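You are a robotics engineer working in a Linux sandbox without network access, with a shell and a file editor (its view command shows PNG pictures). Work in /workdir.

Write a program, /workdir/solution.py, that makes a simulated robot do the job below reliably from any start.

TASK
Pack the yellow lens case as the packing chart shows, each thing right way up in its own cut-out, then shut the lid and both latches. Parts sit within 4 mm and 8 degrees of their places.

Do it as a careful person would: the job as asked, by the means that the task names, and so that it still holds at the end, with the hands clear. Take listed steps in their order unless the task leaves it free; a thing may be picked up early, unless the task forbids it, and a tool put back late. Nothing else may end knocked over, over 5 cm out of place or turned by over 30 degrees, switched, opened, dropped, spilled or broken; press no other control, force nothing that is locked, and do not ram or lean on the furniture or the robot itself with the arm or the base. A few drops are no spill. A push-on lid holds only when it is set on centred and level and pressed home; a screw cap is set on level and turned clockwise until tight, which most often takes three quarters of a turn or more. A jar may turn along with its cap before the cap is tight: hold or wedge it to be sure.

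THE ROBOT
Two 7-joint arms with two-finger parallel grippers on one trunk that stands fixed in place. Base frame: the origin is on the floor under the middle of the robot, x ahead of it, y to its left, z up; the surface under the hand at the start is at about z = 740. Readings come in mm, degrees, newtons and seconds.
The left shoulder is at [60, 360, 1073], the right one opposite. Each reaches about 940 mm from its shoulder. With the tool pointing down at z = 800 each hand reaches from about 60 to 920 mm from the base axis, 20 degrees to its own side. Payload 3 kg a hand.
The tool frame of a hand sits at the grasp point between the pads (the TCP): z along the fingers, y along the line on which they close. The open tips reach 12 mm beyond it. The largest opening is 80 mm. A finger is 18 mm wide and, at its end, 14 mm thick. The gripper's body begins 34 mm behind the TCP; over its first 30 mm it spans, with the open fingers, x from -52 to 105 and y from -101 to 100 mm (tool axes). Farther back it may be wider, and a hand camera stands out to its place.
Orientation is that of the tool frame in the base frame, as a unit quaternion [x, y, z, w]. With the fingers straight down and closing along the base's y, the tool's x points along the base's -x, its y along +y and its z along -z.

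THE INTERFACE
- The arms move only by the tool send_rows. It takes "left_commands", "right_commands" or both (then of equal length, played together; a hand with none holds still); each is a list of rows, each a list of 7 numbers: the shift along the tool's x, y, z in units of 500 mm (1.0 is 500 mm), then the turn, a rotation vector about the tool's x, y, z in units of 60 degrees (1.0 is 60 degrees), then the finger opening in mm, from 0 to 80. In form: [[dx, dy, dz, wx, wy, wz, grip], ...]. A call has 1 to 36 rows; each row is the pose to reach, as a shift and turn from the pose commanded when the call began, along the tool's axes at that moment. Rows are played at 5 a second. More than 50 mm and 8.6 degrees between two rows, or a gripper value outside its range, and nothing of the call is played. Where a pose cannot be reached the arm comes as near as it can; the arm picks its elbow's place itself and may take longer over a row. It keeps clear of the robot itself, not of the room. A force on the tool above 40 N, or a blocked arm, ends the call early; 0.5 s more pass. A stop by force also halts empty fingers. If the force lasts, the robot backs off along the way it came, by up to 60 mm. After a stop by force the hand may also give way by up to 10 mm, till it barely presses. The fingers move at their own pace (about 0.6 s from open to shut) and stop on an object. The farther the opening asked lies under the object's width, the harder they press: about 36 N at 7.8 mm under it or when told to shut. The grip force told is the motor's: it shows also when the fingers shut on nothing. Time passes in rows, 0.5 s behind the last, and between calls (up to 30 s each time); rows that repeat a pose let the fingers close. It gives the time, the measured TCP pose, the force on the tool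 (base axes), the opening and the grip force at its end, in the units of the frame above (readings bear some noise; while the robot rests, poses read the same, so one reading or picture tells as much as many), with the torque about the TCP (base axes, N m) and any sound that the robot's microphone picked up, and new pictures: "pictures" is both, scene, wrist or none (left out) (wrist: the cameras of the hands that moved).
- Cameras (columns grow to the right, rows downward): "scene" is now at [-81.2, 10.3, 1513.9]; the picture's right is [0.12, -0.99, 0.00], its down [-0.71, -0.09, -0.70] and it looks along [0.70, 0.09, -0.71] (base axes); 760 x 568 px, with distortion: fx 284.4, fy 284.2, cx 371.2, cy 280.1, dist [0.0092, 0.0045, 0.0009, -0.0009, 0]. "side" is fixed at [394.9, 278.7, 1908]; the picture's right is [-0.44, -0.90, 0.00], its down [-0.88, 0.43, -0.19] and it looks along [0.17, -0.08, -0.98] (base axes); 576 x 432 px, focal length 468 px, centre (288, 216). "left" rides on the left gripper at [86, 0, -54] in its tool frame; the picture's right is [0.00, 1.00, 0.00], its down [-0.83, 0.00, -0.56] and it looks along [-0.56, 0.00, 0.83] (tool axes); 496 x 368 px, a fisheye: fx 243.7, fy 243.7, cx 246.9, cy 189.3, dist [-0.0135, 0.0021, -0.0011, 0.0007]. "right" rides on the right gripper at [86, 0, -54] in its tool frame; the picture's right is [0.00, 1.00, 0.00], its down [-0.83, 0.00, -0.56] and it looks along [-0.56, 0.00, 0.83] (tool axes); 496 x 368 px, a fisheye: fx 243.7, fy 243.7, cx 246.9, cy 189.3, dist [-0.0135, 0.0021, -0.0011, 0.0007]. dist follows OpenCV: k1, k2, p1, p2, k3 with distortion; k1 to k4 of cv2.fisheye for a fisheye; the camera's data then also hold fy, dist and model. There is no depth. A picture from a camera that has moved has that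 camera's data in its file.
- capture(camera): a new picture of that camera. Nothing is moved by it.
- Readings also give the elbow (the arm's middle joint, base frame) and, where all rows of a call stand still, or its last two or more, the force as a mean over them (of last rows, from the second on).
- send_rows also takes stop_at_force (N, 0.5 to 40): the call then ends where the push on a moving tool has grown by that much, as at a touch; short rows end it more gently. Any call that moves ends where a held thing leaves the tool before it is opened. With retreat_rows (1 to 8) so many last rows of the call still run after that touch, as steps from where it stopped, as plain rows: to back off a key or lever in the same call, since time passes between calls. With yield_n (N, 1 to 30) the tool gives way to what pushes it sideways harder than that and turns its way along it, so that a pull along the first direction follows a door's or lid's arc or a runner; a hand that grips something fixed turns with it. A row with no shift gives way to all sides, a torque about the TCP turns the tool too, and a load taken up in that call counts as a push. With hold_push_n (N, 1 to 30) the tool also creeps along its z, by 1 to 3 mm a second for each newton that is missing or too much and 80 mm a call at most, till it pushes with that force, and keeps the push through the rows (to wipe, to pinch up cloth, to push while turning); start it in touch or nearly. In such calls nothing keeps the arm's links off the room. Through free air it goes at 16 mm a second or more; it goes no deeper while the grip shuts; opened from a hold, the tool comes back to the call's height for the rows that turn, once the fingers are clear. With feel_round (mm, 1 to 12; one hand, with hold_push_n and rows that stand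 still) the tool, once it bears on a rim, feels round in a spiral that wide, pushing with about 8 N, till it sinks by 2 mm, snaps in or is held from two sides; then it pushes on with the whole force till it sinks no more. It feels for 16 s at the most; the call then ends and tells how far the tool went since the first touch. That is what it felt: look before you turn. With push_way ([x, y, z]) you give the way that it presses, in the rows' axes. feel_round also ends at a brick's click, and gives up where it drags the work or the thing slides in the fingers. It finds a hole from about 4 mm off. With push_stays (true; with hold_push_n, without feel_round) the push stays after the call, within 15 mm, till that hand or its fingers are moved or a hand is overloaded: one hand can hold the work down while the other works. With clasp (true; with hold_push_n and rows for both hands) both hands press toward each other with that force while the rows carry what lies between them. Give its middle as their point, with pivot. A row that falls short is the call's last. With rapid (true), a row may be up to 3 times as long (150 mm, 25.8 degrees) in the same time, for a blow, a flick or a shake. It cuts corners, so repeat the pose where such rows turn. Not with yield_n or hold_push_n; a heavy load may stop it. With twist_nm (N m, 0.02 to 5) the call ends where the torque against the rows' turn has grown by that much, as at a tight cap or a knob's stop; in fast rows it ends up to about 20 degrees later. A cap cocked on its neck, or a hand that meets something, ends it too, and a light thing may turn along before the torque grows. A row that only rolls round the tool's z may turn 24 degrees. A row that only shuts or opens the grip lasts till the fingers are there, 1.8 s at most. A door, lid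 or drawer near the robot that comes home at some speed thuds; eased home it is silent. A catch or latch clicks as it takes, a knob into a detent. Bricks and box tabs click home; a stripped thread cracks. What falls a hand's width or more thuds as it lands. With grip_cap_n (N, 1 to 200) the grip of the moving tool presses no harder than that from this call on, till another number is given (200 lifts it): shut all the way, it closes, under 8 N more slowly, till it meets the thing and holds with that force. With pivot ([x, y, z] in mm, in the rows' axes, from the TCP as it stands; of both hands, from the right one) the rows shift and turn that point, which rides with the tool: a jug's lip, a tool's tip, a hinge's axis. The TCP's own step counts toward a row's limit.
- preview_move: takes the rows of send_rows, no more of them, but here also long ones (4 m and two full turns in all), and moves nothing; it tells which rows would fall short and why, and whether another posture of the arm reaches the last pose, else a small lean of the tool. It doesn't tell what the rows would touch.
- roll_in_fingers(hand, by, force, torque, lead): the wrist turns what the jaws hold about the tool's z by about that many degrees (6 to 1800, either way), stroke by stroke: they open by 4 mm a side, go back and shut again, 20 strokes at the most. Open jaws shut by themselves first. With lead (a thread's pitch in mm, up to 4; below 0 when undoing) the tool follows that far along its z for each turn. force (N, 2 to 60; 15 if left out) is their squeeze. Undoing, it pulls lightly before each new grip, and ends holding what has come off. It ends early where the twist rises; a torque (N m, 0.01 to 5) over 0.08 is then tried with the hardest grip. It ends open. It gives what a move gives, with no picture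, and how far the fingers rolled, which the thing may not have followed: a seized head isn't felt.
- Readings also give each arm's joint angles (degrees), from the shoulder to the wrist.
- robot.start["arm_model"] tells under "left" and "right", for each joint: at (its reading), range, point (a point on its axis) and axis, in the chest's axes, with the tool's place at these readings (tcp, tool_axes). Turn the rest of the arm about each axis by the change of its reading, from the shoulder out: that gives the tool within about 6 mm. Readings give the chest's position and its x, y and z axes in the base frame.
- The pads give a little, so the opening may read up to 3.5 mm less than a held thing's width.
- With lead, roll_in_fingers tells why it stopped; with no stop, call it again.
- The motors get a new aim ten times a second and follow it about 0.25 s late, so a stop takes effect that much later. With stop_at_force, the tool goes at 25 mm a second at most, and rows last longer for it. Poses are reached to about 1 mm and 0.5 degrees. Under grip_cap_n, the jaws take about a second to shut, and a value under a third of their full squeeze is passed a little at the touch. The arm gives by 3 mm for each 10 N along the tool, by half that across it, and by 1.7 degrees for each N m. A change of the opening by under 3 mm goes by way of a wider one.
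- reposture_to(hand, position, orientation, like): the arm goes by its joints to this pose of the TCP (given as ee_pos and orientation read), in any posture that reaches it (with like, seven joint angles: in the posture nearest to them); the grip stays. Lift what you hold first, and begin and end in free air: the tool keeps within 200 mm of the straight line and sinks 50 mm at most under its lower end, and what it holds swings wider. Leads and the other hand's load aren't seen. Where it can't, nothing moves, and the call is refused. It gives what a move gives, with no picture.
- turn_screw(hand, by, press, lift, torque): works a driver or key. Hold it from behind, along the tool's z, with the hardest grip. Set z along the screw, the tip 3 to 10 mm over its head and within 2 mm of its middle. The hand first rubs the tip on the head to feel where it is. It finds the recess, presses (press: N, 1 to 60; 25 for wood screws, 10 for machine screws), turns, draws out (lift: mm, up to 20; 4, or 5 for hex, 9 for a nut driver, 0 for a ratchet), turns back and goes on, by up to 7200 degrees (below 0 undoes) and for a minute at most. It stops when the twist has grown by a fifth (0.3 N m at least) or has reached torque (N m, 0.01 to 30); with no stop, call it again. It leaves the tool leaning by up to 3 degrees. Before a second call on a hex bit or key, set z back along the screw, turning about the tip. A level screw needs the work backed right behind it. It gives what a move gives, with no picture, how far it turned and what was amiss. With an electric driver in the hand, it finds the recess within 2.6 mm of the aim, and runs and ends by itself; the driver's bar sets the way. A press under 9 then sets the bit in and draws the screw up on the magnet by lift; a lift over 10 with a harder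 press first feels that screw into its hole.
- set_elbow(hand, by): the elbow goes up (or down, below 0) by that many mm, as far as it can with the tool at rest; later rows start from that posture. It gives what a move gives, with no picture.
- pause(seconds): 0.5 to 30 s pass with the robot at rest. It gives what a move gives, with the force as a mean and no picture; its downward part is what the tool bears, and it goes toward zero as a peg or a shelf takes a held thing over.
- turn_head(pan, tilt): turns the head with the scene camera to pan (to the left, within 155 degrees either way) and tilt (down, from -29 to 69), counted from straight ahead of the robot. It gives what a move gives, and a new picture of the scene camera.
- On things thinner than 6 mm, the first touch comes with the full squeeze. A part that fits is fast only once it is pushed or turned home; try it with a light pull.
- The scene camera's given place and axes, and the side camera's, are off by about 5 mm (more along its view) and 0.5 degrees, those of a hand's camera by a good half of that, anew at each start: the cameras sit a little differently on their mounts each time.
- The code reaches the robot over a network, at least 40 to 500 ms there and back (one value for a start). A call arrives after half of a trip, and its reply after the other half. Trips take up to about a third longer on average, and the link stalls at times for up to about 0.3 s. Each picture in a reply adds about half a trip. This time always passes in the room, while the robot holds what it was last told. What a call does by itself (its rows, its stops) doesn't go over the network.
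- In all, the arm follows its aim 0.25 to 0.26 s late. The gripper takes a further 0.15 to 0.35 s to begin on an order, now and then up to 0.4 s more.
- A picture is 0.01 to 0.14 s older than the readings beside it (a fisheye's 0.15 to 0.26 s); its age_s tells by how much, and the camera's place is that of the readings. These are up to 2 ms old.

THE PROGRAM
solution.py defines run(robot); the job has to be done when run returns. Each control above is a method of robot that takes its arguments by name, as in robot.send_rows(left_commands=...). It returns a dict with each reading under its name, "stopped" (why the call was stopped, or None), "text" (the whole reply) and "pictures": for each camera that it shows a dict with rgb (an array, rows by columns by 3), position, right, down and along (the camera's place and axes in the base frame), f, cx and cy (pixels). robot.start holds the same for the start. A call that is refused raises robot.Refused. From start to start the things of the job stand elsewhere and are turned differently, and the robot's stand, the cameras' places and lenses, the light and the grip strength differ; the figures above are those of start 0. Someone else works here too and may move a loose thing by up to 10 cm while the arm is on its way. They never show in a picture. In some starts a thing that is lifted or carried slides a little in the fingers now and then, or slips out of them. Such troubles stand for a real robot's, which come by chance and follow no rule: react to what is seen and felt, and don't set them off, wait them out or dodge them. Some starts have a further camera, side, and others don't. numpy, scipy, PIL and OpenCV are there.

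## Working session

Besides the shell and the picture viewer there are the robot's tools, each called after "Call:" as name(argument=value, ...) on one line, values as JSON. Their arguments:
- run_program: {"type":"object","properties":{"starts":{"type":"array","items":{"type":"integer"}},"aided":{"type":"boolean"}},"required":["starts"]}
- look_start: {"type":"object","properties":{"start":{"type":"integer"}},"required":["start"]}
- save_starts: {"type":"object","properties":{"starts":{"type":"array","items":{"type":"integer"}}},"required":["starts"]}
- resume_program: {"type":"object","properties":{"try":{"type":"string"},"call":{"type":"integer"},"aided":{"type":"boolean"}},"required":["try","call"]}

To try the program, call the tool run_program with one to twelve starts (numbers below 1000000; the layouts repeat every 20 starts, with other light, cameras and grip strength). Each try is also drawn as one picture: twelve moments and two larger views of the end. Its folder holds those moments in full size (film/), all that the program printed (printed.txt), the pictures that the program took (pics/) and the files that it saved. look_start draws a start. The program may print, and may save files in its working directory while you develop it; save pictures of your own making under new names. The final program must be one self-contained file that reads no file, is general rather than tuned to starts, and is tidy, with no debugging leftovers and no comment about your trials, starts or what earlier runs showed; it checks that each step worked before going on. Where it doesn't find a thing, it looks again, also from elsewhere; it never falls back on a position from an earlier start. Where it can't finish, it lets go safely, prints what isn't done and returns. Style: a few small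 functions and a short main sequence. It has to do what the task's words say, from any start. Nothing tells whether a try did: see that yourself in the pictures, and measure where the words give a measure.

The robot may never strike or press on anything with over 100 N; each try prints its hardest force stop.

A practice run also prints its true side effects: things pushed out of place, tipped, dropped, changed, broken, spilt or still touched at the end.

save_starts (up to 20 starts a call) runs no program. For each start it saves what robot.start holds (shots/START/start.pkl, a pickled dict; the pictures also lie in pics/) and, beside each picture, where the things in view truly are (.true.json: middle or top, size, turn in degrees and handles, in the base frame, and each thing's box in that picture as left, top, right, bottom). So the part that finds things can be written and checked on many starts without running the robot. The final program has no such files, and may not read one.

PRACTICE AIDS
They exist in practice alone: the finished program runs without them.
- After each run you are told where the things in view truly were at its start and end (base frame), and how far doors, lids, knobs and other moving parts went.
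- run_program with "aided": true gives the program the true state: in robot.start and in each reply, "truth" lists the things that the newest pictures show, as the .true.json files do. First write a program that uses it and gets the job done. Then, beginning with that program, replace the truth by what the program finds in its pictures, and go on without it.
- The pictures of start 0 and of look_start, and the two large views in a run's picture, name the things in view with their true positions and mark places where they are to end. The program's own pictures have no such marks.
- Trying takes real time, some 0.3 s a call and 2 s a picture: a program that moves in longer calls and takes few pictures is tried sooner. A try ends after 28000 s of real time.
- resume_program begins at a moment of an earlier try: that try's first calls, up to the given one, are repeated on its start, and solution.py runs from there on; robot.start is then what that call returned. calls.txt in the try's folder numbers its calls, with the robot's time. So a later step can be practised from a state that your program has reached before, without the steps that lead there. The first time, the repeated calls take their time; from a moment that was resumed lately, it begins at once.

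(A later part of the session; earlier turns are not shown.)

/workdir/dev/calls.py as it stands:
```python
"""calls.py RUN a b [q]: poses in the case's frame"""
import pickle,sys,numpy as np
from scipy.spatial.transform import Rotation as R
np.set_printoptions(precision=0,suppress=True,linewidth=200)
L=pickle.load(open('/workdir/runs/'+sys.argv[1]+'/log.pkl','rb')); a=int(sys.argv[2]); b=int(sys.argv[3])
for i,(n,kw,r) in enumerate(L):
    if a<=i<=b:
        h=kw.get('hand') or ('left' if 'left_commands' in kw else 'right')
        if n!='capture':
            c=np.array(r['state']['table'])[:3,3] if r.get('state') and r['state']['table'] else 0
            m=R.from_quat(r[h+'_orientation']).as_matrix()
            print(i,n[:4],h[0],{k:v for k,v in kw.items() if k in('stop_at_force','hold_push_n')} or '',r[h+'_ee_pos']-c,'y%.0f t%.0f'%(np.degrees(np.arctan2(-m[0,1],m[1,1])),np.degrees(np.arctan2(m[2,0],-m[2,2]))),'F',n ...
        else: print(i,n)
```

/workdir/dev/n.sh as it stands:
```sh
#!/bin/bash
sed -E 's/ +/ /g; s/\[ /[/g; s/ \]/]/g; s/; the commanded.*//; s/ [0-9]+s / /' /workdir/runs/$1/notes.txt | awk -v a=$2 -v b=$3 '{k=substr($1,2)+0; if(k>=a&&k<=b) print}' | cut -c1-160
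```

Call:
run_program(starts=[60,61,62,63,64,66,67,70], aided=true)

```text
start 60: the program ran to its end; ended at 5736 s after 2433 calls; force stops 0; side effects: none; picture: runs/017_start60/film.png
truly, at the start (base frame, mm): wide lens middle [764.0, -128.0, 770.0], turned 77.0 degrees; portrait lens middle [822.0, 296.0, 778.0], turned -19.0 degrees; fisheye lens middle [716.0, 316.0, 765.0], turned 21.0 degrees; air blower middle [718.0, -215.0, 783.0], turned 171.0 degrees; flash unit middle [530.0, -131.0, 777.0], turned -6.0 degrees; orange battery middle [618.0, -97.0, 767.0], turned 17.0 degrees; orange battery middle [539.0, 421.0, 767.0], turned -142.0 degrees; filter wallet middle [838.0, 462.0, 769.0], turned -143.0 degrees; card holder middle [728.0, -325.0, 763.0], turned -157.0 degrees; lens brush middle [726.0, 520.0, 751.0], turned -56.0 degrees; right lens case latch middle [531.0, 13.0, 776.0], turned to 70.0 degrees (shut 0.0, open 70.0); lens case lid middle [813.0, 98.0, 898.0], turned to 100.0 degrees (shut 0.0, open 100.0); yellow lens case middle [657.0, 98.0, 772.0], turned -90.0 degrees
truly, at the end (base frame, mm): wide lens middle [721.0, -181.0, 770.0], turned 50.0 degrees; portrait lens middle [715.0, 152.0, 825.0], turned 129.0 degrees; fisheye lens middle [709.0, 51.0, 801.0], turned 179.0 degrees; air blower middle [709.0, -8.0, 793.0], turned 141.0 degrees; flash unit middle [622.0, 190.0, 795.0], turned 90.0 degrees; orange battery middle [546.0, -139.0, 750.0], turned 91.0 degrees; orange battery middle [643.0, 91.0, 799.0], turned -90.0 degrees; filter wallet middle [648.0, 18.0, 797.0], turned 90.0 degrees; card holder middle [601.0, 12.0, 801.0], turned -90.0 degrees; lens brush middle [593.0, 105.0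, 801.0], turned -90.0 degrees
truly, parts that move: right lens case latch turns from 0 (shut) to 70 (open) degrees: 70 at the start, 70 to 70 on the way, 70 at the end; lens case lid turns from 0 (shut) to 100 (open) degrees: 100 at the start, 100 to 100 on the way, 100 at the end; left lens case latch turns from 0 (shut) to 70 (open) degrees: 70 at the start, 70 to 70 on the way, 70 at the end
Setback: practice drop 0.
Setback: practice drop 1.
Setback: practice drop 2.
Setback: practice drop 3.
Setback: the left arm stopped: stopped in row 7 (left hand): the held thing left the tool; the commanded pose is now the measured one.
Setback: things have moved near the flash unit.
Setback: things have moved near the fisheye lens.
Setback: the fisheye lens is not where it was.
Setback: the right arm stopped: it fell short.
Setback: no way to take: portrait lens, wide lens, battery.
Setback: things have moved near the portrait lens.
Setback: the wide lens did not come down freely.
Setback: the wide lens did not come down freely.
Setback: the wide lens did not come down freely.
Setback: the wide lens did not come down freely.
Setback: the wide lens did not come down freely.
Not done: packing the portrait lens; packing the wide lens; packing the battery; shutting the lid and the latches.

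start 61: the program ran to its end; ended at 1595 s after 709 calls; force stops 1, the hardest at 40 N; side effects: none; picture: runs/017_start61/film.png
truly, at the start (base frame, mm): wide lens middle [592.0, -267.0, 770.0], turned -110.0 degrees; portrait lens middle [718.0, 237.0, 778.0], turned 50.0 degrees; fisheye lens middle [501.0, 174.0, 765.0], turned 68.0 degrees; air blower middle [552.0, -370.0, 783.0], turned -106.0 degrees; flash unit middle [724.0, -277.0, 777.0], turned 63.0 degrees; orange battery middle [426.0, -220.0, 767.0], turned -12.0 degrees; orange battery middle [577.0, 196.0, 767.0], turned -2.0 degrees; filter wallet middle [433.0, 238.0, 769.0], turned -173.0 degrees; card holder middle [469.0, -347.0, 763.0], turned 75.0 degrees; lens brush middle [398.0, 87.0, 751.0], turned -38.0 degrees; lens case lid middle [713.0, -52.0, 898.0], turned to 100.0 degrees (shut 0.0, open 100.0); left lens case latch middle [431.0, 33.0, 776.0], turned to 70.0 degrees (shut 0.0, open 70.0); yellow lens case middle [557.0, -52.0, 772.0], turned -90.0 degrees; right lens case latch middle [431.0, -137.0, 776.0], turned to 70.0 degrees (shut 0.0, open 70.0)
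truly, at the end (base frame, mm): wide lens middle [606.0, 42.0, 800.0], turned -121.0 degrees; portrait lens middle [607.0, -35.0, 794.0], turned 46.0 degrees; fisheye lens middle [607.0, -101.0, 801.0], turned -128.0 degrees; air blower middle [607.0, -157.0, 793.0], turned -150.0 degrees; flash unit middle [521.0, 40.0, 795.0], turned 90.0 degrees; orange battery middle [542.0, -61.0, 799.0], turned -90.0 degrees; orange battery middle [541.0, -18.0, 799.0], turned 91.0 degrees; filter wallet middle [547.0, -132.0, 797.0], turned 90.0 degrees; card holder middle [500.0, -138.0, 801.0], turned 90.0 degrees; lens brush middle [492.0, -46.0, 801.0], turned -90.0 degrees; right lens case latch middle [455.0, -138.0, 800.0], turned to 0.1 degrees (shut 0.0, open 70.0); left lens case latch middle [454.0, 32.0, 800.0], turned to 0.0 degrees (shut 0.0, open 70.0)
truly, parts that move: lens case lid turns from 0 (shut) to 100 (open) degrees: 100 at the start, -0 to 100 on the way, -0 at the end; left lens case latch turns from 0 (shut) to 70 (open) degrees: 70 at the start, 0 to 70 on the way, 0 at the end; right lens case latch turns from 0 (shut) to 70 (open) degrees: 70 at the start, 0.1 to 70 on the way, 0.1 at the end
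Setback: practice drop 0.
Setback: practice drop 1.
Setback: the left arm stopped: stopped in row 7 (left hand): the held thing left the tool; the commanded pose is now the measured one.
Setback: it found no way there; nothing moved.
Setback: practice drop 3.
Setback: the right arm stopped: stopped in row 7 (right hand): the held thing left the tool; the commanded pose is now the measured one.
Setback: practice drop 2.
The case is packed, and its lid and both latches are shut.

start 62: the program ran to its end; ended at 2558 s after 996 calls; force stops 1, the hardest at 40 N; side effects: none; picture: runs/017_start62/film.png
truly, at the start (base frame, mm): wide lens middle [748.0, -164.0, 770.0], turned 132.0 degrees; portrait lens middle [558.0, 338.0, 778.0], turned -106.0 degrees; fisheye lens middle [446.0, 218.0, 765.0], turned -3.0 degrees; air blower middle [430.0, -546.0, 783.0], turned 173.0 degrees; flash unit middle [358.0, -191.0, 777.0], turned -12.0 degrees; orange battery middle [519.0, -503.0, 767.0], turned -137.0 degrees; orange battery middle [354.0, 130.0, 767.0], turned -102.0 degrees; filter wallet middle [489.0, 417.0, 769.0], turned 5.0 degrees; card holder middle [453.0, -264.0, 763.0], turned -20.0 degrees; lens brush middle [455.0, 333.0, 751.0], turned 173.0 degrees; lens case lid middle [663.0, -52.0, 898.0], turned to 100.0 degrees (shut 0.0, open 100.0); left lens case latch middle [381.0, 33.0, 776.0], turned to 70.0 degrees (shut 0.0, open 70.0); packing chart middle [814.0, 220.0, 873.0], turned -93.0 degrees; yellow lens case middle [507.0, -52.0, 772.0], turned -90.0 degrees; right lens case latch middle [381.0, -137.0, 776.0], turned to 70.0 degrees (shut 0.0, open 70.0)
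truly, at the end (base frame, mm): wide lens middle [559.0, 41.0, 800.0], turned 127.0 degrees; portrait lens middle [558.0, -34.0, 794.0], turned -78.0 degrees; fisheye lens middle [559.0, -100.0, 801.0], turned 34.0 degrees; air blower middle [560.0, -158.0, 793.0], turned 157.0 degrees; flash unit middle [473.0, 40.0, 795.0], turned 90.0 degrees; orange battery middle [493.0, -59.0, 799.0], turned -90.0 degrees; orange battery middle [493.0, -18.0, 799.0], turned -90.0 degrees; filter wallet middle [500.0, -133.0, 797.0], turned -90.0 degrees; card holder middle [451.0, -139.0, 801.0], turned 90.0 degrees; lens brush middle [599.0, 443.0, 748.0], turned -153.0 degrees; right lens case latch middle [382.0, -137.0, 776.0], turned to 70.0 degrees (shut 0.0, open 70.0); left lens case latch middle [382.0, 33.0, 776.0], turned to 70.0 degrees (shut 0.0, open 70.0)
truly, parts that move: lens case lid turns from 0 (shut) to 100 (open) degrees: 100 at the start, 100 to 100 on the way, 100 at the end; left lens case latch turns from 0 (shut) to 70 (open) degrees: 70 at the start, 70 to 70 on the way, 70 at the end; right lens case latch turns from 0 (shut) to 70 (open) degrees: 70 at the start, 70 to 70 on the way, 70 at the end
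Setback: practice drop 0.
Setback: practice drop 3.
Setback: practice drop 5.
Setback: practice drop 4.
Setback: the card holder is not where it was.
Setback: no free way for the left arm.
Setback: no free way for the left arm.
Setback: no free way for the left arm.
Setback: no free way for the left arm.
Setback: no free way for the left arm.
Not done: packing the lens brush; shutting the lid and the latches.

start 63: the program ran to its end; ended at 1511 s after 692 calls; force stops 1, the hardest at 40 N; side effects: none; picture: runs/017_start63/film.png
truly, at the start (base frame, mm): wide lens middle [682.0, -26.0, 770.0], turned -138.0 degrees; portrait lens middle [606.0, 591.0, 778.0], turned 76.0 degrees; fisheye lens middle [522.0, 311.0, 765.0], turned -9.0 degrees; air blower middle [725.0, -146.0, 783.0], turned -49.0 degrees; flash unit middle [571.0, -155.0, 777.0], turned 149.0 degrees; orange battery middle [619.0, -305.0, 767.0], turned -52.0 degrees; orange battery middle [456.0, 298.0, 767.0], turned 54.0 degrees; filter wallet middle [663.0, 360.0, 769.0], turned 134.0 degrees; card holder middle [398.0, -198.0, 763.0], turned 102.0 degrees; lens brush middle [353.0, 439.0, 751.0], turned -114.0 degrees; lens case lid middle [663.0, 98.0, 898.0], turned to 100.0 degrees (shut 0.0, open 100.0); left lens case latch middle [381.0, 183.0, 776.0], turned to 70.0 degrees (shut 0.0, open 70.0); yellow lens case middle [507.0, 98.0, 772.0], turned -90.0 degrees; right lens case latch middle [381.0, 13.0, 776.0], turned to 70.0 degrees (shut 0.0, open 70.0); packing chart middle [833.0, 420.0, 873.0], turned -89.0 degrees
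truly, at the end (base frame, mm): wide lens middle [559.0, 193.0, 800.0], turned 72.0 degrees; portrait lens middle [559.0, 117.0, 794.0], turned 20.0 degrees; fisheye lens middle [558.0, 50.0, 801.0], turned 13.0 degrees; air blower middle [645.0, -97.0, 761.0], turned -72.0 degrees; flash unit middle [474.0, 190.0, 795.0], turned -90.0 degrees; orange battery middle [493.0, 91.0, 799.0], turned -90.0 degrees; orange battery middle [494.0, 133.0, 799.0], turned 90.0 degrees; filter wallet middle [499.0, 19.0, 797.0], turned 90.0 degrees; card holder middle [452.0, 12.0, 801.0], turned 90.0 degrees; lens brush middle [347.0, 430.0, 748.0], turned -110.0 degrees; lens case lid middle [664.0, 98.0, 898.0], turned to 100.0 degrees (shut 0.0, open 100.0); yellow lens case middle [507.0, 98.0, 772.0], turned -90.0 degrees; right lens case latch middle [382.0, 13.0, 776.0], turned to 70.0 degrees (shut 0.0, open 70.0); left lens case latch middle [381.0, 183.0, 776.0], turned to 70.0 degrees (shut 0.0, open 70.0)
truly, parts that move: lens case lid turns from 0 (shut) to 100 (open) degrees: 100 at the start, 38.6 to 100 on the way, 100 at the end; left lens case latch turns from 0 (shut) to 70 (open) degrees: 70 at the start, 70 to 70 on the way, 70 at the end; right lens case latch turns from 0 (shut) to 70 (open) degrees: 70 at the start, 70 to 70 on the way, 70 at the end
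Setback: practice drop 0.
Setback: practice drop 4.
Setback: practice drop 9.
Setback: practice drop 3.
Setback: it found no way there; nothing moved.
Setback: it found no way there; nothing moved.
Setback: it found no way there; nothing moved.
Setback: it found no way there; nothing moved.
Setback: it found no way there; nothing moved.
Setback: it found no way there; nothing moved.
Setback: it found no way there; nothing moved.
Setback: it found no way there; nothing moved.
Not done: packing the air blower; packing the lens brush; shutting the lid and the latches.

start 64: the program ran to its end; ended at 1804 s after 740 calls; force stops 0; side effects: none; picture: runs/017_start64/film.png
truly, at the start (base frame, mm): wide lens middle [562.0, -255.0, 770.0], turned -73.0 degrees; portrait lens middle [646.0, 423.0, 778.0], turned -75.0 degrees; fisheye lens middle [429.0, 208.0, 765.0], turned 38.0 degrees; air blower middle [792.0, -311.0, 783.0], turned -37.0 degrees; flash unit middle [414.0, -525.0, 777.0], turned 62.0 degrees; orange battery middle [335.0, -287.0, 767.0], turned -180.0 degrees; orange battery middle [604.0, 195.0, 767.0], turned 6.0 degrees; filter wallet middle [654.0, 307.0, 769.0], turned 173.0 degrees; card holder middle [424.0, -287.0, 763.0], turned -16.0 degrees; lens brush middle [515.0, 262.0, 751.0], turned -61.0 degrees; lens case lid middle [663.0, -52.0, 898.0], turned to 100.0 degrees (shut 0.0, open 100.0); left lens case latch middle [381.0, 33.0, 776.0], turned to 70.0 degrees (shut 0.0, open 70.0); yellow lens case middle [507.0, -52.0, 772.0], turned -90.0 degrees; right lens case latch middle [381.0, -137.0, 776.0], turned to 70.0 degrees (shut 0.0, open 70.0); packing chart middle [832.0, 229.0, 873.0], turned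 -90.0 degrees
truly, at the end (base frame, mm): wide lens middle [558.0, 42.0, 800.0], turned -111.0 degrees; portrait lens middle [559.0, -35.0, 794.0], turned -54.0 degrees; fisheye lens middle [559.0, -101.0, 801.0], turned 74.0 degrees; air blower middle [561.0, -158.0, 793.0], turned 106.0 degrees; flash unit middle [474.0, 39.0, 795.0], turned 90.0 degrees; orange battery middle [493.0, -60.0, 799.0], turned 90.0 degrees; orange battery middle [493.0, -18.0, 799.0], turned 91.0 degrees; filter wallet middle [500.0, -133.0, 797.0], turned 90.0 degrees; card holder middle [453.0, -138.0, 801.0], turned 90.0 degrees; lens brush middle [571.0, 446.0, 748.0], turned -34.0 degrees; right lens case latch middle [382.0, -138.0, 776.0], turned to 70.0 degrees (shut 0.0, open 70.0); left lens case latch middle [382.0, 32.0, 776.0], turned to 70.0 degrees (shut 0.0, open 70.0)
truly, parts that move: lens case lid turns from 0 (shut) to 100 (open) degrees: 100 at the start, 38.6 to 100 on the way, 100 at the end; left lens case latch turns from 0 (shut) to 70 (open) degrees: 70 at the start, 70 to 70 on the way, 70 at the end; right lens case latch turns from 0 (shut) to 70 (open) degrees: 70 at the start, 70 to 70 on the way, 70 at the end
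Setback: practice drop 0.
Setback: practice drop 2.
Setback: practice drop 4.
Setback: practice drop 5.
Setback: no free way for the left arm.
Setback: no free way for the left arm.
Setback: no free way for the left arm.
Setback: no free way for the left arm.
Setback: no free way for the left arm.
Not done: packing the lens brush; shutting the lid and the latches.

start 66: the program ran to its end; ended at 2101 s after 980 calls; force stops 0; side effects: fisheye lens on the floor; picture: runs/017_start66/film.png
truly, at the start (base frame, mm): wide lens middle [642.0, -220.0, 770.0], turned -17.0 degrees; portrait lens middle [574.0, 366.0, 778.0], turned -156.0 degrees; fisheye lens middle [431.0, 239.0, 765.0], turned 82.0 degrees; air blower middle [619.0, -355.0, 783.0], turned 177.0 degrees; flash unit middle [509.0, -234.0, 777.0], turned 20.0 degrees; orange battery middle [686.0, -435.0, 767.0], turned -97.0 degrees; orange battery middle [738.0, 465.0, 767.0], turned 119.0 degrees; filter wallet middle [617.0, 291.0, 769.0], turned 136.0 degrees; card holder middle [497.0, -315.0, 763.0], turned 53.0 degrees; lens brush middle [531.0, 262.0, 751.0], turned -56.0 degrees; lens case lid middle [713.0, 48.0, 898.0], turned to 100.0 degrees (shut 0.0, open 100.0); right lens case latch middle [431.0, -37.0, 776.0], turned to 70.0 degrees (shut 0.0, open 70.0); left lens case latch middle [431.0, 133.0, 776.0], turned to 70.0 degrees (shut 0.0, open 70.0); yellow lens case middle [557.0, 48.0, 772.0], turned -90.0 degrees; packing chart middle [889.0, 311.0, 873.0], turned -91.0 degrees
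truly, at the end (base frame, mm): wide lens middle [609.0, 141.0, 800.0], turned -33.0 degrees; portrait lens middle [609.0, 66.0, 794.0], turned -125.0 degrees; fisheye lens middle [866.0, 54.0, 23.0], turned 81.0 degrees; air blower middle [609.0, -57.0, 793.0], turned -51.0 degrees; flash unit middle [523.0, 139.0, 795.0], turned 90.0 degrees; orange battery middle [542.0, 41.0, 799.0], turned -90.0 degrees; orange battery middle [543.0, 83.0, 799.0], turned 90.0 degrees; filter wallet middle [550.0, -32.0, 797.0], turned 90.0 degrees; card holder middle [502.0, -39.0, 801.0], turned 90.0 degrees; lens brush middle [492.0, 55.0, 801.0], turned 90.0 degrees; right lens case latch middle [431.0, -37.0, 776.0], turned to 70.0 degrees (shut 0.0, open 70.0); left lens case latch middle [431.0, 133.0, 776.0], turned to 70.0 degrees (shut 0.0, open 70.0)
truly, parts that move: lens case lid turns from 0 (shut) to 100 (open) degrees: 100 at the start, 100 to 100 on the way, 100 at the end; right lens case latch turns from 0 (shut) to 70 (open) degrees: 70 at the start, 70 to 70 on the way, 70 at the end; left lens case latch turns from 0 (shut) to 70 (open) degrees: 70 at the start, 70 to 70 on the way, 70 at the end
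Setback: practice drop 0.
Setback: practice drop 1.
Setback: not found: fisheye lens.
Setback: practice drop 4.
Setback: practice drop 8.
Setback: not found: fisheye lens.
Setback: not found: fisheye lens.
Setback: not found: fisheye lens.
Setback: not found: fisheye lens.
Not done: packing the fisheye lens; shutting the lid and the latches.

start 67: the program ran to its end; ended at 1421 s after 677 calls; force stops 0; side effects: none; picture: runs/017_start67/film.png
truly, at the start (base frame, mm): wide lens middle [826.0, -239.0, 770.0], turned 12.0 degrees; portrait lens middle [724.0, 450.0, 778.0], turned -154.0 degrees; fisheye lens middle [708.0, 318.0, 765.0], turned -105.0 degrees; air blower middle [600.0, -274.0, 783.0], turned 143.0 degrees; flash unit middle [519.0, -205.0, 777.0], turned 17.0 degrees; orange battery middle [669.0, -301.0, 767.0], turned 65.0 degrees; orange battery middle [533.0, 222.0, 767.0], turned 165.0 degrees; filter wallet middle [556.0, 337.0, 769.0], turned -177.0 degrees; card holder middle [520.0, -467.0, 763.0], turned 45.0 degrees; lens brush middle [527.0, 420.0, 751.0], turned -91.0 degrees; right lens case latch middle [531.0, -87.0, 776.0], turned to 70.0 degrees (shut 0.0, open 70.0); left lens case latch middle [531.0, 83.0, 776.0], turned to 70.0 degrees (shut 0.0, open 70.0); lens case lid middle [813.0, -2.0, 898.0], turned to 100.0 degrees (shut 0.0, open 100.0); yellow lens case middle [657.0, -2.0, 772.0], turned -90.0 degrees; packing chart middle [919.0, 311.0, 873.0], turned -99.0 degrees
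truly, at the end (base frame, mm): wide lens middle [709.0, 91.0, 800.0], turned 97.0 degrees; portrait lens middle [710.0, 16.0, 794.0], turned -171.0 degrees; fisheye lens middle [708.0, -51.0, 801.0], turned -65.0 degrees; air blower middle [709.0, -108.0, 793.0], turned -158.0 degrees; flash unit middle [623.0, 91.0, 795.0], turned 90.0 degrees; orange battery middle [643.0, -11.0, 799.0], turned 90.0 degrees; orange battery middle [643.0, 32.0, 799.0], turned -90.0 degrees; filter wallet middle [649.0, -83.0, 797.0], turned 90.0 degrees; card holder middle [601.0, -89.0, 801.0], turned 90.0 degrees; lens brush middle [513.0, 20.0, 748.0], turned -44.0 degrees
truly, parts that move: right lens case latch turns from 0 (shut) to 70 (open) degrees: 70 at the start, 70 to 70 on the way, 70 at the end; left lens case latch turns from 0 (shut) to 70 (open) degrees: 70 at the start, 70 to 70 on the way, 70 at the end; lens case lid turns from 0 (shut) to 100 (open) degrees: 100 at the start, 100 to 100 on the way, 100 at the end
Setback: practice drop 0.
Setback: the left arm stopped: stopped in row 7 (left hand): the held thing left the tool; the commanded pose is now the measured one.
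Setback: practice drop 2.
Setback: the left arm stopped: it fell short.
Setback: practice drop 3.
Setback: practice drop 4.
Setback: no way to take: lens brush.
Setback: no way to take: lens brush.
Setback: no way to take: lens brush.
Setback: no way to take: lens brush.
Setback: no way to take: lens brush.
Not done: packing the lens brush; shutting the lid and the latches.

start 70: the program ran to its end; ended at 1876 s after 828 calls; force stops 1, the hardest at 40 N; side effects: none; picture: runs/017_start70/film.png
truly, at the start (base frame, mm): wide lens middle [862.0, -145.0, 770.0], turned -1.0 degrees; portrait lens middle [762.0, 397.0, 778.0], turned 106.0 degrees; fisheye lens middle [628.0, 373.0, 765.0], turned -41.0 degrees; air blower middle [641.0, -283.0, 783.0], turned 151.0 degrees; flash unit middle [838.0, -302.0, 777.0], turned 39.0 degrees; orange battery middle [621.0, -170.0, 767.0], turned -77.0 degrees; orange battery middle [609.0, 519.0, 767.0], turned -34.0 degrees; filter wallet middle [776.0, 295.0, 769.0], turned -21.0 degrees; card holder middle [511.0, -63.0, 763.0], turned -87.0 degrees; lens brush middle [763.0, 566.0, 751.0], turned -171.0 degrees; left lens case latch middle [531.0, 183.0, 776.0], turned to 70.0 degrees (shut 0.0, open 70.0); yellow lens case middle [657.0, 98.0, 772.0], turned -90.0 degrees; right lens case latch middle [531.0, 13.0, 776.0], turned to 70.0 degrees (shut 0.0, open 70.0); lens case lid middle [813.0, 98.0, 898.0], turned to 100.0 degrees (shut 0.0, open 100.0)
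truly, at the end (base frame, mm): wide lens middle [709.0, 192.0, 800.0], turned -19.0 degrees; portrait lens middle [709.0, 116.0, 794.0], turned 125.0 degrees; fisheye lens middle [708.0, 50.0, 801.0], turned -30.0 degrees; air blower middle [708.0, -8.0, 793.0], turned 139.0 degrees; flash unit middle [503.0, 72.0, 757.0], turned 175.0 degrees; orange battery middle [643.0, 131.0, 799.0], turned -90.0 degrees; orange battery middle [643.0, 90.0, 799.0], turned 90.0 degrees; filter wallet middle [648.0, 17.0, 797.0], turned -90.0 degrees; card holder middle [598.0, 11.0, 801.0], turned -90.0 degrees; lens brush middle [662.0, 589.0, 748.0], turned 144.0 degrees
truly, parts that move: left lens case latch turns from 0 (shut) to 70 (open) degrees: 70 at the start, 70 to 70 on the way, 70 at the end; right lens case latch turns from 0 (shut) to 70 (open) degrees: 70 at the start, 70 to 70 on the way, 70 at the end; lens case lid turns from 0 (shut) to 100 (open) degrees: 100 at the start, 100 to 100 on the way, 100 at the end
Setback: the fisheye lens is not where it was.
Setback: practice drop 1.
Setback: practice drop 4.
Setback: practice drop 8.
Setback: practice drop 9.
Setback: no free way for the left arm.
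Setback: no free way for the left arm.
Setback: no free way for the left arm.
Setback: no free way for the left arm.
Setback: no free way for the left arm.
Not done: packing the lens brush; packing the flash unit; shutting the lid and the latches.
```

```bash
cd /workdir; for s in 61 62 63 70; do echo "== $s"; grep -E "STOP|DROP|REFUSED|anyhow|plan |drag|PRINT" runs/017_start$s/notes.txt | sed -E 's/ +/ /g; s/\[ /[/g; s/ \]/]/g; s/; the commanded.*//; s/ [0-9]+s / /; s/\[[0-9., ]+,[0-9., ]+\]$//' | grep -v "practice drop" | awk '/ plan /&&/False/&&!p{next} {print; p=/anyhow/}' | cut -c1-130 | head -48; done
```

```text
== 61
#56 DROP air blower [12.5 -105.7 186.1]
#77 anyhow air blower 0.91 [-81.4 -207.9 21.] [0.5 0.9 -0.] 
#86 anyhow air blower 0.91 [-81.8 -207.8 21.] [0.5 0.9 0.] 
#86 plan fisheye lens c4 left w45 pick[y-46 t0 o67 n2 c2] place[y0 t0 o51 n2 c3] False
#99 DROP fisheye lens [30.9 -23.5 166.7]
#124 anyhow fisheye lens 0.77 [-16.4 -75.4 82.2] [-0.4 -0.9 0.1] 
#132 anyhow fisheye lens 0.72 [-16.4 -75.5 82.3] [-0.4 -0.9 0.1] 
#132 plan fisheye lens c29 right w45 pick[y65 t-27 o67 n2 c9] place[y135 t60 o51 n2 c12] False
#170 STOP stopped in row 7 (left hand): the held thing left the tool
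#170 PRINT Setback: the left arm stopped: stopped in row 7 (left hand): the held thing left the tool
#192 anyhow portrait lens 0.70 [166.2 211.8 25.] [0.1 -1. 0.] 
#200 REFUSED reposture_to {'hand': 'left', 'position': [765.4474797560933, 159.49971873312302, 1080.0188778381107], 'orientation':
#200 PRINT Setback: it found no way there; nothing moved.
#213 DROP wide lens [23.1 -135.1 181.1]
#235 anyhow wide lens 0.81 [-4.7 -239.2 28.] [-0.7 -0.7 -0.] 
#244 anyhow wide lens 0.80 [-5.2 -239.1 28.] [-0.7 -0.7 0.] 
#244 plan card holder c8 right w14 pick[y75 t0 o36 n2 c4] place[y90 t0 o20 n2 c3] False
#253 STOP stopped in row 7 (right hand): the held thing left the tool
#253 PRINT Setback: the right arm stopped: stopped in row 7 (right hand): the held thing left the tool
#275 anyhow card holder 0.91 [-99. -311.1 23.] [-0. -0. 1.] 
#284 anyhow card holder 0.88 [-99.3 -311.1 23.] [0. 0. -1.] 
#284 plan card holder c14 right w14 pick[y86 t9 o36 n2 c4] place[y90 t10 o20 n2 c4] False
#408 plan air blower c39 right w42 pick[y-114 t30 o64 n2 c21] place[y44 t30 o48 n2 c3] True
#430 plan air blower c31 right w42 pick[y42 t-15 o64 n2 c21] place[y-14 t75 o48 n2 c2] True
#473 STOP stopped in row 14 (right hand): the force on the tool passed its limit at 40 N (the readings are from after the stop)
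#504 plan portrait lens c22 left w50 pick[y96 t30 o72 n2 c6] place[y0 t30 o56 n2 c2] True
#524 DROP portrait lens [180.4 228. 139.1]
#549 anyhow portrait lens 0.76 [172.8 162.5 25.] [-0.1 -1. -0.] 
#569 anyhow portrait lens 0.76 [173.3 162.9 25.] [-0.1 -1. 0.] 
#569 plan portrait lens c36 left w50 pick[y89 t45 o72 n3 c23] place[y0 t44 o56 n2 c2] True
#603 plan portrait lens c12 left w50 pick[y0 t0 o72 n2 c2] place[y0 t89 o56 n2 c3] True
#708 PRINT The case is packed, and its lid and both latches are shut.
== 62
#55 DROP air blower [-76.7 -439.9 179.6]
#77 anyhow air blower 0.88 [-60.3 -406.6 21.] [0.4 0.9 0.] 
#87 anyhow air blower 0.92 [-60.3 -406.5 21.] [0.4 0.9 -0.] 
#87 plan fisheye lens c6 left w45 pick[y-36 t0 o67 n2 c3] place[y0 t0 o51 n2 c3] False
#149 DROP wide lens [228.1 -125.3 347.7]
#172 anyhow wide lens 0.80 [301.7 -211.8 28.] [0.6 -0.8 -0.] 
#185 anyhow wide lens 0.78 [301.5 -212.2 28.] [0.6 -0.8 -0.] 
#185 plan card holder c10 right w14 pick[y-20 t9 o36 n2 c4] place[y90 t9 o20 n2 c4] False
#200 DROP card holder [-80.1 -143.5 163.4]
#221 anyhow card holder 0.84 [-27.5 -266.9 7.] [0.6 -0.8 0.] 
#230 anyhow card holder 0.88 [-27.9 -267. 7.] [0.6 -0.8 -0.] 
#230 plan filter wallet c5 left w18 pick[y4 t0 o40 n2 c3] place[y-89 t0 o24 n2 c2] False
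#264 DROP lens brush [-84.8 349.2 155.4]
#288 anyhow lens brush 0.80 [-147.4 257.5 8.] [-0.5 0.9 -0.] 
#297 anyhow lens brush 0.82 [-147.6 257.5 8.] [0.5 -0.9 -0.] 
#297 plan battery c7 left w20 pick[y-10 t9 o42 n2 c2] place[y0 t10 o26 n2 c3] False
#355 plan air blower c17 right w42 pick[y66 t45 o64 n2 c6] place[y165 t-45 o48 n2 c5] True
#400 plan wide lens c23 right w56 pick[y128 t-15 o78 n2 c15] place[y-14 t75 o62 n2 c2] True
#452 plan card holder c26 right w46 pick[y34 t0 o68 n2 c7] place[y-90 t0 o52 n2 c8] True
#472 plan card holder c31 right w70 pick[y179 t-30 o80 n2 c8] place[y-45 t59 o76 n2 c4] True
#481 PRINT Setback: the card holder is not where it was.
#502 anyhow card holder 0.90 [21.1 -278.7 7.] [-1. 0. -0.] 
#511 anyhow card holder 0.89 [20.8 -278.7 7.] [-1. 0. 0.] 
#511 plan card holder c30 right w70 pick[y179 t-30 o80 n2 c8] place[y-45 t59 o76 n2 c4] True
#555 drag lens brush [49. 9.8 0.]
#586 anyhow lens brush 0.83 [-108.4 266.8 8.] [-0.5 0.9 -0.] 
#595 anyhow lens brush 0.83 [-108.3 266.5 8.] [0.5 -0.9 0.] 
#595 drag lens brush [49. 9.8 0.]
#628 anyhow lens brush 0.83 [-67.3 275.9 8.] [-0.5 0.9 0.] 
#637 anyhow lens brush 0.82 [-67.2 275.8 8.] [-0.5 0.9 0.] 
#637 drag lens brush [49. 9.8 0.]
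#671 anyhow lens brush 0.84 [-19.7 285.5 8.] [0.5 -0.9 -0.] 
#680 anyhow lens brush 0.83 [-19.5 285.4 8.] [-0.5 0.9 0.] 
#680 drag lens brush [49. 9.8 0.]
#684 STOP stopped in row 9 (left hand): the force on the tool passed its limit at 40 N (the readings are from after the stop)
#703 anyhow lens brush 0.85 [13.3 291.8 8.] [-0.5 0.9 0.] 
#712 anyhow lens brush 0.83 [13.3 291.7 8.] [0.5 -0.9 0.] 
#712 drag lens brush [49. 9.8 0.]
#736 anyhow lens brush 0.88 [54. 299.4 8.] [-0.5 0.9 0.] 
#746 anyhow lens brush 0.83 [54.2 299.2 8.] [0.5 -0.9 -0.] 
#746 drag lens brush [9.8 49. 0.]
#770 anyhow lens brush 0.86 [63.4 348. 8.] [-0.5 0.9 0.] 
#781 anyhow lens brush 0.83 [63.2 347.8 8.] [-0.5 0.9 0.] 
#781 drag lens brush [9.8 49. 0.]
#805 anyhow lens brush 0.87 [72. 392.5 8.] [-0.5 0.9 -0.] 
#816 anyhow lens brush 0.83 [72. 392.2 8.] [-0.5 0.9 -0.] 
#816 drag lens brush [9.8 49. 0.]
#840 anyhow lens brush 0.87 [81.8 440.7 8.] [-0.5 0.9 0.] 
== 63
#59 DROP air blower [85.5 -244.2 178.3]
#85 anyhow air blower 0.81 [86.4 -164. 21.] [0.9 0.4 0.] 
#103 anyhow air blower 0.79 [86.1 -163.7 21.] [0.9 0.4 -0.] 
#103 plan fisheye lens c5 left w45 pick[y-22 t0 o67 n2 c3] place[y0 t0 o51 n2 c3] False
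#163 DROP lens brush [-152.4 326.8 154.2]
#186 anyhow lens brush 0.86 [-165.3 331.5 8.] [0.9 -0.3 0.] 
#203 anyhow lens brush 0.85 [-165.5 331.5 8.] [0.9 -0.3 0.] 
#203 plan card holder c10 right w14 pick[y101 t9 o36 n2 c4] place[y90 t10 o20 n2 c4] False
#299 DROP flash unit [37.7 -246.8 188.7]
#321 anyhow flash unit 0.76 [35.8 -333.1 17.] [-0.4 -0.9 -0.] 
#331 anyhow flash unit 0.83 [35.7 -333.1 17.] [-0.4 -0.9 0.] 
#331 plan flash unit c33 right w56 pick[y65 t-29 o78 n2 c8] place[y-179 t60 o62 n2 c7] False
#370 plan wide lens c8 right w56 pick[y-58 t9 o78 n2 c6] place[y29 t10 o62 n2 c1] True
#383 DROP wide lens [70.6 -343.7 246.2]
#415 anyhow wide lens 0.81 [-29.9 -401.5 28.] [-0.9 -0.5 -0.] 
#425 anyhow wide lens 0.79 [-30.2 -401.1 28.] [-0.9 -0.5 -0.] 
#425 plan wide lens c26 right w56 pick[y29 t-15 o78 n2 c19] place[y29 t75 o62 n2 c2] True
#472 drag air blower [-25.4 -127.5 0.]
#511 anyhow air blower 0.84 [92.1 -165.3 21.] [0.7 0.7 -0.] 
#529 anyhow air blower 0.81 [91.7 -164.8 21.] [0.7 0.7 -0.] 
#529 drag air blower [-25.4 -127.5 0.]
#533 STOP stopped in row 7 (right hand): the force on the tool passed its limit at 40 N (the readings are from after the stop)
#554 anyhow air blower 0.90 [97.6 -173.8 21.] [0.8 0.6 -0.] 
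#568 anyhow air blower 0.87 [97.3 -173.4 21.] [0.8 0.6 0.] 
#568 drag air blower [-17.6 -88.3 0.]
#606 anyhow air blower 0.89 [108.2 -180.3 21.] [0.8 0.5 -0.] 
#620 anyhow air blower 0.89 [108.3 -180.1 21.] [0.8 0.5 -0.] 
#620 drag air blower [-17.6 -88.3 0.]
#657 anyhow air blower 0.86 [118.7 -195.2 21.] [0.9 0.5 0.] 
#670 anyhow air blower 0.90 [118.8 -195.2 21.] [0.9 0.5 0.] 
#670 drag air blower [-17.6 -88.3 0.]
#683 REFUSED reposture_to {'hand': 'left', 'position': [615.8, -185.1999999999998, 970.1582539242754], 'orientation': [-0.25393753
#683 PRINT Setback: it found no way there; nothing moved.
#684 REFUSED reposture_to {'hand': 'left', 'position': [615.8000000000001, -185.1999999999997, 970.1582539242754], 'orientation': 
#684 PRINT Setback: it found no way there; nothing moved.
#684 REFUSED reposture_to {'hand': 'left', 'position': [615.8000000000001, -185.1999999999997, 970.1582539242754], 'orientation': 
#684 PRINT Setback: it found no way there; nothing moved.
#684 REFUSED reposture_to {'hand': 'left', 'position': [615.8000000000001, -185.1999999999997, 970.1582539242754], 'orientation': 
#684 PRINT Setback: it found no way there; nothing moved.
#684 REFUSED reposture_to {'hand': 'left', 'position': [615.8000000000001, -185.1999999999997, 970.1582539242754], 'orientation': 
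#684 PRINT Setback: it found no way there; nothing moved.
#684 REFUSED reposture_to {'hand': 'left', 'position': [615.8000000000001, -185.1999999999997, 970.1582539242754], 'orientation': 
#684 PRINT Setback: it found no way there; nothing moved.
#684 REFUSED reposture_to {'hand': 'left', 'position': [615.8000000000001, -185.1999999999997, 970.1582539242754], 'orientation': 
#684 PRINT Setback: it found no way there; nothing moved.
#684 REFUSED reposture_to {'hand': 'left', 'position': [615.8000000000001, -185.1999999999997, 970.1582539242754], 'orientation': 
#684 PRINT Setback: it found no way there; nothing moved.
#684 PRINT Not done: packing the air blower; packing the lens brush; shutting the lid and the latches.
== 70
#73 PRINT Setback: the fisheye lens is not where it was.
#91 anyhow fisheye lens 0.79 [18.5 275.5 25.] [-0. -0. 1.] 
#100 anyhow fisheye lens 0.74 [18.6 275.3 26.4] [-0. 0. 1.] 
#100 plan fisheye lens c6 left w45 pick[y-26 t0 o67 n2 c1] place[y-15 t0 o51 n2 c3] False
#110 DROP fisheye lens [12.7 -20.4 160.2]
#135 anyhow fisheye lens 0.68 [20.7 -9.4 84.4] [0. 0. 1.] 
#147 anyhow fisheye lens 0.66 [20.4 -9.5 84.8] [0. 0. 1.] 
#147 plan fisheye lens c11 right w45 pick[y32 t-8 o67 n2 c2] place[y29 t-9 o51 n2 c4] False
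#238 DROP lens brush [42.7 271.9 139.3]
#260 anyhow lens brush 0.84 [22.7 278.3 8.] [-0.5 -0.8 0.] 
#269 anyhow lens brush 0.80 [23.4 278.8 8.] [-0.5 -0.8 -0.] 
#269 plan card holder c6 right w14 pick[y92 t0 o36 n2 c2] place[y89 t0 o20 n2 c3] False
#355 DROP battery [-30.3 369.8 161.9]
#377 anyhow battery 0.92 [-90.3 259.3 10.] [-0.7 0.7 -0.] 
#386 anyhow battery 0.92 [-90.6 259.6 10.] [0.7 -0.7 0.] 
#386 plan flash unit c2 right w34 pick[y39 t0 o56 n2 c1] place[y89 t0 o40 n2 c2] False
#404 DROP flash unit [-51. 57.3 196.6]
#429 anyhow flash unit 0.58 [-163.6 -31.5 17.] [-1. 0.2 -0.] 
#444 anyhow flash unit 0.78 [-156.7 -24.8 17.] [0.1 1. -0.] 
#444 plan battery c35 left w54 pick[y-134 t-29 o76 n2 c8] place[y45 t59 o60 n2 c7] True
#470 plan battery c25 left w20 pick[y-48 t-30 o42 n2 c18] place[y0 t59 o26 n2 c1] True
#514 drag lens brush [49. 9.8 0.]
#519 STOP stopped in row 4 (left hand): the force on the tool passed its limit at 40 N (the readings are from after the stop)
#539 anyhow lens brush 0.87 [26.5 277.4 8.] [0.5 0.8 -0.] 
#548 anyhow lens brush 0.76 [27.1 277.3 8.] [0.5 0.8 -0.] 
#548 drag lens brush [49. 9.8 0.]
#572 anyhow lens brush 0.89 [63.6 284.8 8.] [0.6 0.8 0.] 
#582 anyhow lens brush 0.82 [63.9 284.8 8.] [-0.6 -0.8 0.] 
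#582 drag lens brush [9.8 49. 0.]
#606 anyhow lens brush 0.90 [72.8 329. 8.] [0.6 0.8 -0.] 
#617 anyhow lens brush 0.80 [73.3 328.5 8.] [-0.6 -0.8 -0.] 
#617 drag lens brush [9.8 49. 0.]
#641 anyhow lens brush 0.89 [80.6 372.1 8.] [0.6 0.8 -0.] 
#652 anyhow lens brush 0.79 [81.2 372.1 8.] [0.6 0.8 0.] 
#652 drag lens brush [-49. 9.8 0.]
#676 anyhow lens brush 0.89 [40. 380.6 8.] [-0.6 -0.8 0.] 
#686 anyhow lens brush 0.80 [40.5 381. 8.] [-0.6 -0.8 -0.] 
#686 drag lens brush [41.6 27.8 0.]
#710 anyhow lens brush 0.89 [77.8 406.2 8.] [0.6 0.8 -0.] 
#720 anyhow lens brush 0.79 [78.5 406.3 8.] [-0.6 -0.8 -0.] 
#720 drag lens brush [9.8 49. 0.]
#744 anyhow lens brush 0.87 [88.2 452.5 8.] [-0.6 -0.8 -0.] 
#754 anyhow lens brush 0.76 [88.9 452.4 8.] [0.6 0.8 0.] 
#754 drag lens brush [-41.6 27.8 0.]
#779 anyhow lens brush 0.87 [47.5 479.6 8.] [0.6 0.8 -0.] 
#790 anyhow lens brush 0.82 [47.6 480.4 8.] [-0.6 -0.8 -0.] 
#790 drag lens brush [-49. 9.8 0.]
#815 anyhow lens brush 0.88 [-0.8 489.9 8.] [0.6 0.8 0.] 
```

```bash
cd /workdir; cat > dev/ev.sh <<'EOF'
#!/bin/bash
# ev.sh RUN a b: main events
grep -E "STOP|DROP|REFUSED|anyhow|plan |drag|push|PRINT|${4:-xxxx}" /workdir/runs/$1/notes.txt | sed -E 's/ +/ /g; s/\[ /[/g; s/ \]/]/g; s/; the commanded.*//; s/ [0-9]+s / /; s/\[[0-9., ]+,[0-9., ]+\]$//; s/Setback: //; s/stopped in row/row/; s/\(the readings.*//; s/\.[0-9]([] ])/\1/' | grep -v "practice drop" | awk -v a=$2 -v b=$3 '{k=substr($1,2)+0; if(k>=a&&k<=b) print}' | cut -c1-120
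EOF
chmod +x dev/ev.sh; dev/ev.sh 017_start60 0 1250 | awk '{printf "%s; ", $0}' | cut -c1-6000; echo; python3 dev/calls.py 017_start61 466 476; python3 dev/calls.py 017_start62 681 686;  python3 dev/calls.py 017_start63 530 535; python3 dev/calls.py 017_start70 515 520
```

```text
#45 plan air blower c10 right w42 pick[y30 t0 o64 n2 c0] place[y29 t0 o48 n2 c9] False; #59 DROP air blower [65 -253.2 175.]; #82 anyhow air blower 0.86 [65. -262 43.] [0. 0. 1.] ; #94 anyhow air blower 0.83 [64 -262.5 43.] [0. -0. 1.] ; #94 plan air blower c11 right w42 pick[y35 t0 o64 n2 c1] place[y29 t0 o48 n2 c9] False; #114 plan fisheye lens c4 left w45 pick[y-27 t0 o67 n2 c1] place[y-15 t0 o51 n2 c3] False; #129 DROP fisheye lens [-4 -31.7 168.]; #154 anyhow fisheye lens 0.73 [48 -49.8 75.6] [0.9 -0.3 0.4] ; #167 anyhow fisheye lens 0.70 [49 -49.6 75.9] [0.8 -0.4 0.4] ; #167 plan portrait lens c10 left w50 pick[y-67 t-10 o72 n2 c3] place[y29 t-9 o56 n2 c5] False; #187 DROP portrait lens [37 11.4 197.2]; #208 anyhow portrait lens 0.77 [-66 125. 37.3] [0. 0.9 0.3] ; #216 anyhow portrait lens 0.51 [-66 114.6 40.4] [0. 1. -0.1] ; #216 plan wide lens c9 right w56 pick[y43 t-19 o78 n2 c2] place[y29 t-19 o62 n2 c3] False; #232 DROP wide lens [8 -195. 181.9]; #254 anyhow wide lens 0.76 [-59 -178.3 28.] [-0.8 0.6 -0.] ; #263 anyhow wide lens 0.70 [-59 -178.6 28.] [-0.8 0.6 -0.] ; #263 plan lens brush c11 left w16 pick[y-55 t0 o38 n2 c2] place[y-90 t0 o22 n2 c8] False; #288 plan card holder c4 right w14 pick[y22 t0 o36 n2 c1] place[y89 t0 o20 n2 c3] False; #314 plan filter wallet c4 left w18 pick[y37 t0 o40 n2 c1] place[y-90 t0 o24 n2 c3] False; #339 plan battery c5 left w20 pick[y-49 t0 o42 n2 c2] place[y0 t0 o26 n2 c2] False; #349 STOP row 7 (left hand): the held thing left the tool; #349 PRINT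 the left arm stopped: row 7 (left hand): the held thing left the tool; #370 anyhow battery 0.80 [-122 322.8 27.] [-0. -0. -1.] ; #380 anyhow battery 0.78 [-122 322.6 27.] [-0. -0. 1.] ; #380 plan battery c7 left w20 pick[y-52 t0 o42 n2 c2] place[y0 t0 o26 n2 c2] False; #399 plan flash unit c6 right w34 pick[y-6 t0 o56 n2 c2] place[y89 t0 o40 n2 c5] False; #406 PRINT things have moved near the flash unit.; #424 anyhow flash unit 0.78 [-162 -242.7 37.] [0. -0. 1.] ; #433 anyhow flash unit 0.80 [-162. -242 37.] [0. -0. 1.] ; #433 plan flash unit c8 right w34 pick[y1 t0 o56 n2 c1] place[y89 t0 o40 n2 c5] False; #451 drag fisheye lens [-9 49. 0.]; #493 anyhow fisheye lens 0.66 [48 -49.4 76.] [0.8 -0.3 0.4] ; #506 anyhow fisheye lens 0.70 [49 -49.7 76.2] [0.8 -0.3 0.4] ; #506 drag fisheye lens [-9 49. 0.]; #547 anyhow fisheye lens 0.67 [49 -49.5 75.4] [0.8 -0.3 0.4] ; #560 anyhow fisheye lens 0.71 [49 -49.7 75.8] [0.8 -0.3 0.4] ; #560 drag fisheye lens [-9 49. 0.]; #601 anyhow fisheye lens 0.64 [49 -49.4 75.4] [0.8 -0.3 0.5] ; #614 anyhow fisheye lens 0.70 [49 -49.8 75.4] [0.8 -0.3 0.5] ; #614 drag fisheye lens [-9 49. 0.]; #655 anyhow fisheye lens 0.66 [49 -49.4 75.1] [0.8 -0.3 0.5] ; #668 anyhow fisheye lens 0.69 [50 -49.7 75.4] [0.8 -0.3 0.5] ; #668 drag fisheye lens [-9 49. 0.]; #709 anyhow fisheye lens 0.65 [59 -52.7 80.6] [-0.8 0.3 -0.5] ; #722 anyhow fisheye lens 0.66 [50. -49 75.4] [0.8 -0.3 0.5] ; #722 drag fisheye lens [-9 49. 0.]; #763 anyhow fisheye lens 0.64 [59 -52.7 81.7] [-0.8 0.3 -0.6] ; #776 anyhow fisheye lens 0.67 [50 -49.5 75.5] [0.8 -0.3 0.5] ; #776 drag fisheye lens [-9 49. 0.]; #817 anyhow fisheye lens 0.64 [59 -52.2 81.2] [-0.8 0.2 -0.5] ; #830 anyhow fisheye lens 0.65 [49 -49.9 75.6] [0.8 -0.2 0.5] ; #830 drag fisheye lens [-9 49. 0.]; #872 anyhow fisheye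 lens 0.63 [59 -51.8 80.6] [-0.8 0.2 -0.5] ; #885 anyhow fisheye lens 0.65 [50 -49.4 75.5] [0.8 -0.2 0.5] ; #885 drag fisheye lens [-9 49. 0.]; #926 anyhow fisheye lens 0.64 [59 -51.5 80.8] [-0.8 0.2 -0.5] ; #939 anyhow fisheye lens 0.65 [50 -49.2 75.] [0.8 -0.2 0.5] ; #939 drag fisheye lens [-9 49. 0.]; #980 anyhow fisheye lens 0.61 [59 -51.2 80.3] [-0.8 0.2 -0.6] ; #993 anyhow fisheye lens 0.64 [50 -49.3 74.5] [0.8 -0.2 0.5] ; #993 drag fisheye lens [-9 49. 0.]; #1034 anyhow fisheye lens 0.59 [59 -51. 81.9] [-0.8 0.1 -0.6] ; #1047 anyhow fisheye lens 0.65 [49 -49.3 74.8] [0.9 -0.1 0.5] ; #1047 drag fisheye lens [-9 49. 0.]; #1088 anyhow fisheye lens 0.60 [46 -48.4 75.7] [0.9 -0.1 0.4] ; #1101 anyhow fisheye lens 0.74 [50 -48.9 75.] [0.8 -0.1 0.5] ; #1101 drag fisheye lens [-9 49. 0.]; #1132 anyhow fisheye lens 0.60 [49 -48.6 74.6] [0.9 -0. 0.5] ; #1152 anyhow fisheye lens 0.73 [50 -48.2 74.5] [0.8 -0. 0.5] ; #1152 drag fisheye lens [-9 49. 0.]; #1182 anyhow fisheye lens 0.59 [47 -47.3 75.2] [0.9 0.1 0.4] ; #1202 anyhow fisheye lens 0.69 [49 -47.2 75.1] [0.8 0.1 0.5] ; #1202 drag fisheye lens [9 49. 0.]; #1234 anyhow fisheye lens 0.57 [48 -47.3 75.8] [0.9 0.1 0.4] ; 

466 send r  [-139. -405.  170.] y165 t-10 F [-0.  1. -0.] w39 
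467 repo r  [ -74. -298.  170.] y123 t-10 F [ 1. -0. -1.] w39 
468 repo r  [ -13. -202.  170.] y84 t-10 F [-0.  1. -0.] w39 
469 repo r  [  46. -104.  170.] y45 t-10 F [ 0.  0. -0.] w39 
470 send r {'stop_at_force': 5.0} [  47. -104.  131.] y45 t-10 F [-0.  0. -0.] w39 
471 capture
472 send r  [  46. -105.  122.] y45 t-10 F [ 0.  0. -0.] w39 
473 send r {'stop_at_force': 4} [  46. -105.   74.] y45 t-10 F [ 0. -1.  1.] w39 stopped in row 14 (right hand): the forc
474 send r  [  45. -103.   74.] y46 t-10 F [-2.  4.  1.] w48 
475 send r  [  46. -106.  164.] y45 t-10 F [ 0. -0.  0.] w48 
476 capture
681 repo l  [-20. 285. 142.] y0 t-0 F [ 0. -0.  0.] w80 
682 send l  [-20. 285. 142.] y0 t-0 F [-0. -0. -0.] w0 
683 send l {'stop_at_force': 2} [-20. 285.  28.] y0 t-0 F [-1. -0.  1.] w0 stopped in row 30 (left hand): the force
684 send l {'hold_push_n': 4} [ 16. 293.  28.] y0 t-0 F [-1. -0.  1.] w1 stopped in row 9 (left hand): the force 
685 send l  [ 16. 294. 142.] y0 t0 F [0. 0. 0.] w0 
686 repo l  [ 29. 294. 270.] y70 t-0 F [ 1.  0. -1.] w0 
530 repo r  [  93. -169.  142.] y105 t-20 F [0. 1. 0.] w62 
531 send r  [  93. -169.  142.] y105 t-20 F [ 1. -0.  1.] w0 
532 send r {'stop_at_force': 2} [  93. -170.   55.] y105 t-20 F [-0. -0.  0.] w0 stopped in row 24 (right hand): the forc
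533 send r {'hold_push_n': 4} [  88. -192.   53.] y105 t-20 F [ 0. -1.  1.] w0 stopped in row 7 (right hand): the force
534 send r  [  87. -193.  141.] y105 t-20 F [1. 0. 0.] w0 
535 repo r  [  80. -234.  194.] y35 t-12 F [ 0.  1. -1.] w0 
515 repo l  [  2. 140. 150.] y-0 t0 F [ 1. -0. -0.] w26 
516 repo l  [ 22. 278. 142.] y-0 t0 F [-0.  0.  0.] w26 
517 send l  [ 22. 278. 142.] y-0 t0 F [ 1.  1. -1.] w0 
518 send l {'stop_at_force': 2} [ 20. 278.  28.] y-0 t0 F [ 1. -1. -0.] w0 stopped in row 30 (left hand): the force
519 send l {'hold_push_n': 4} [ 30. 280.  28.] y-0 t0 F [-0. -0.  1.] w0 stopped in row 4 (left hand): the force 
520 send l  [ 31. 280. 143.] y-0 t-0 F [-0.  1.  0.] w0 
```

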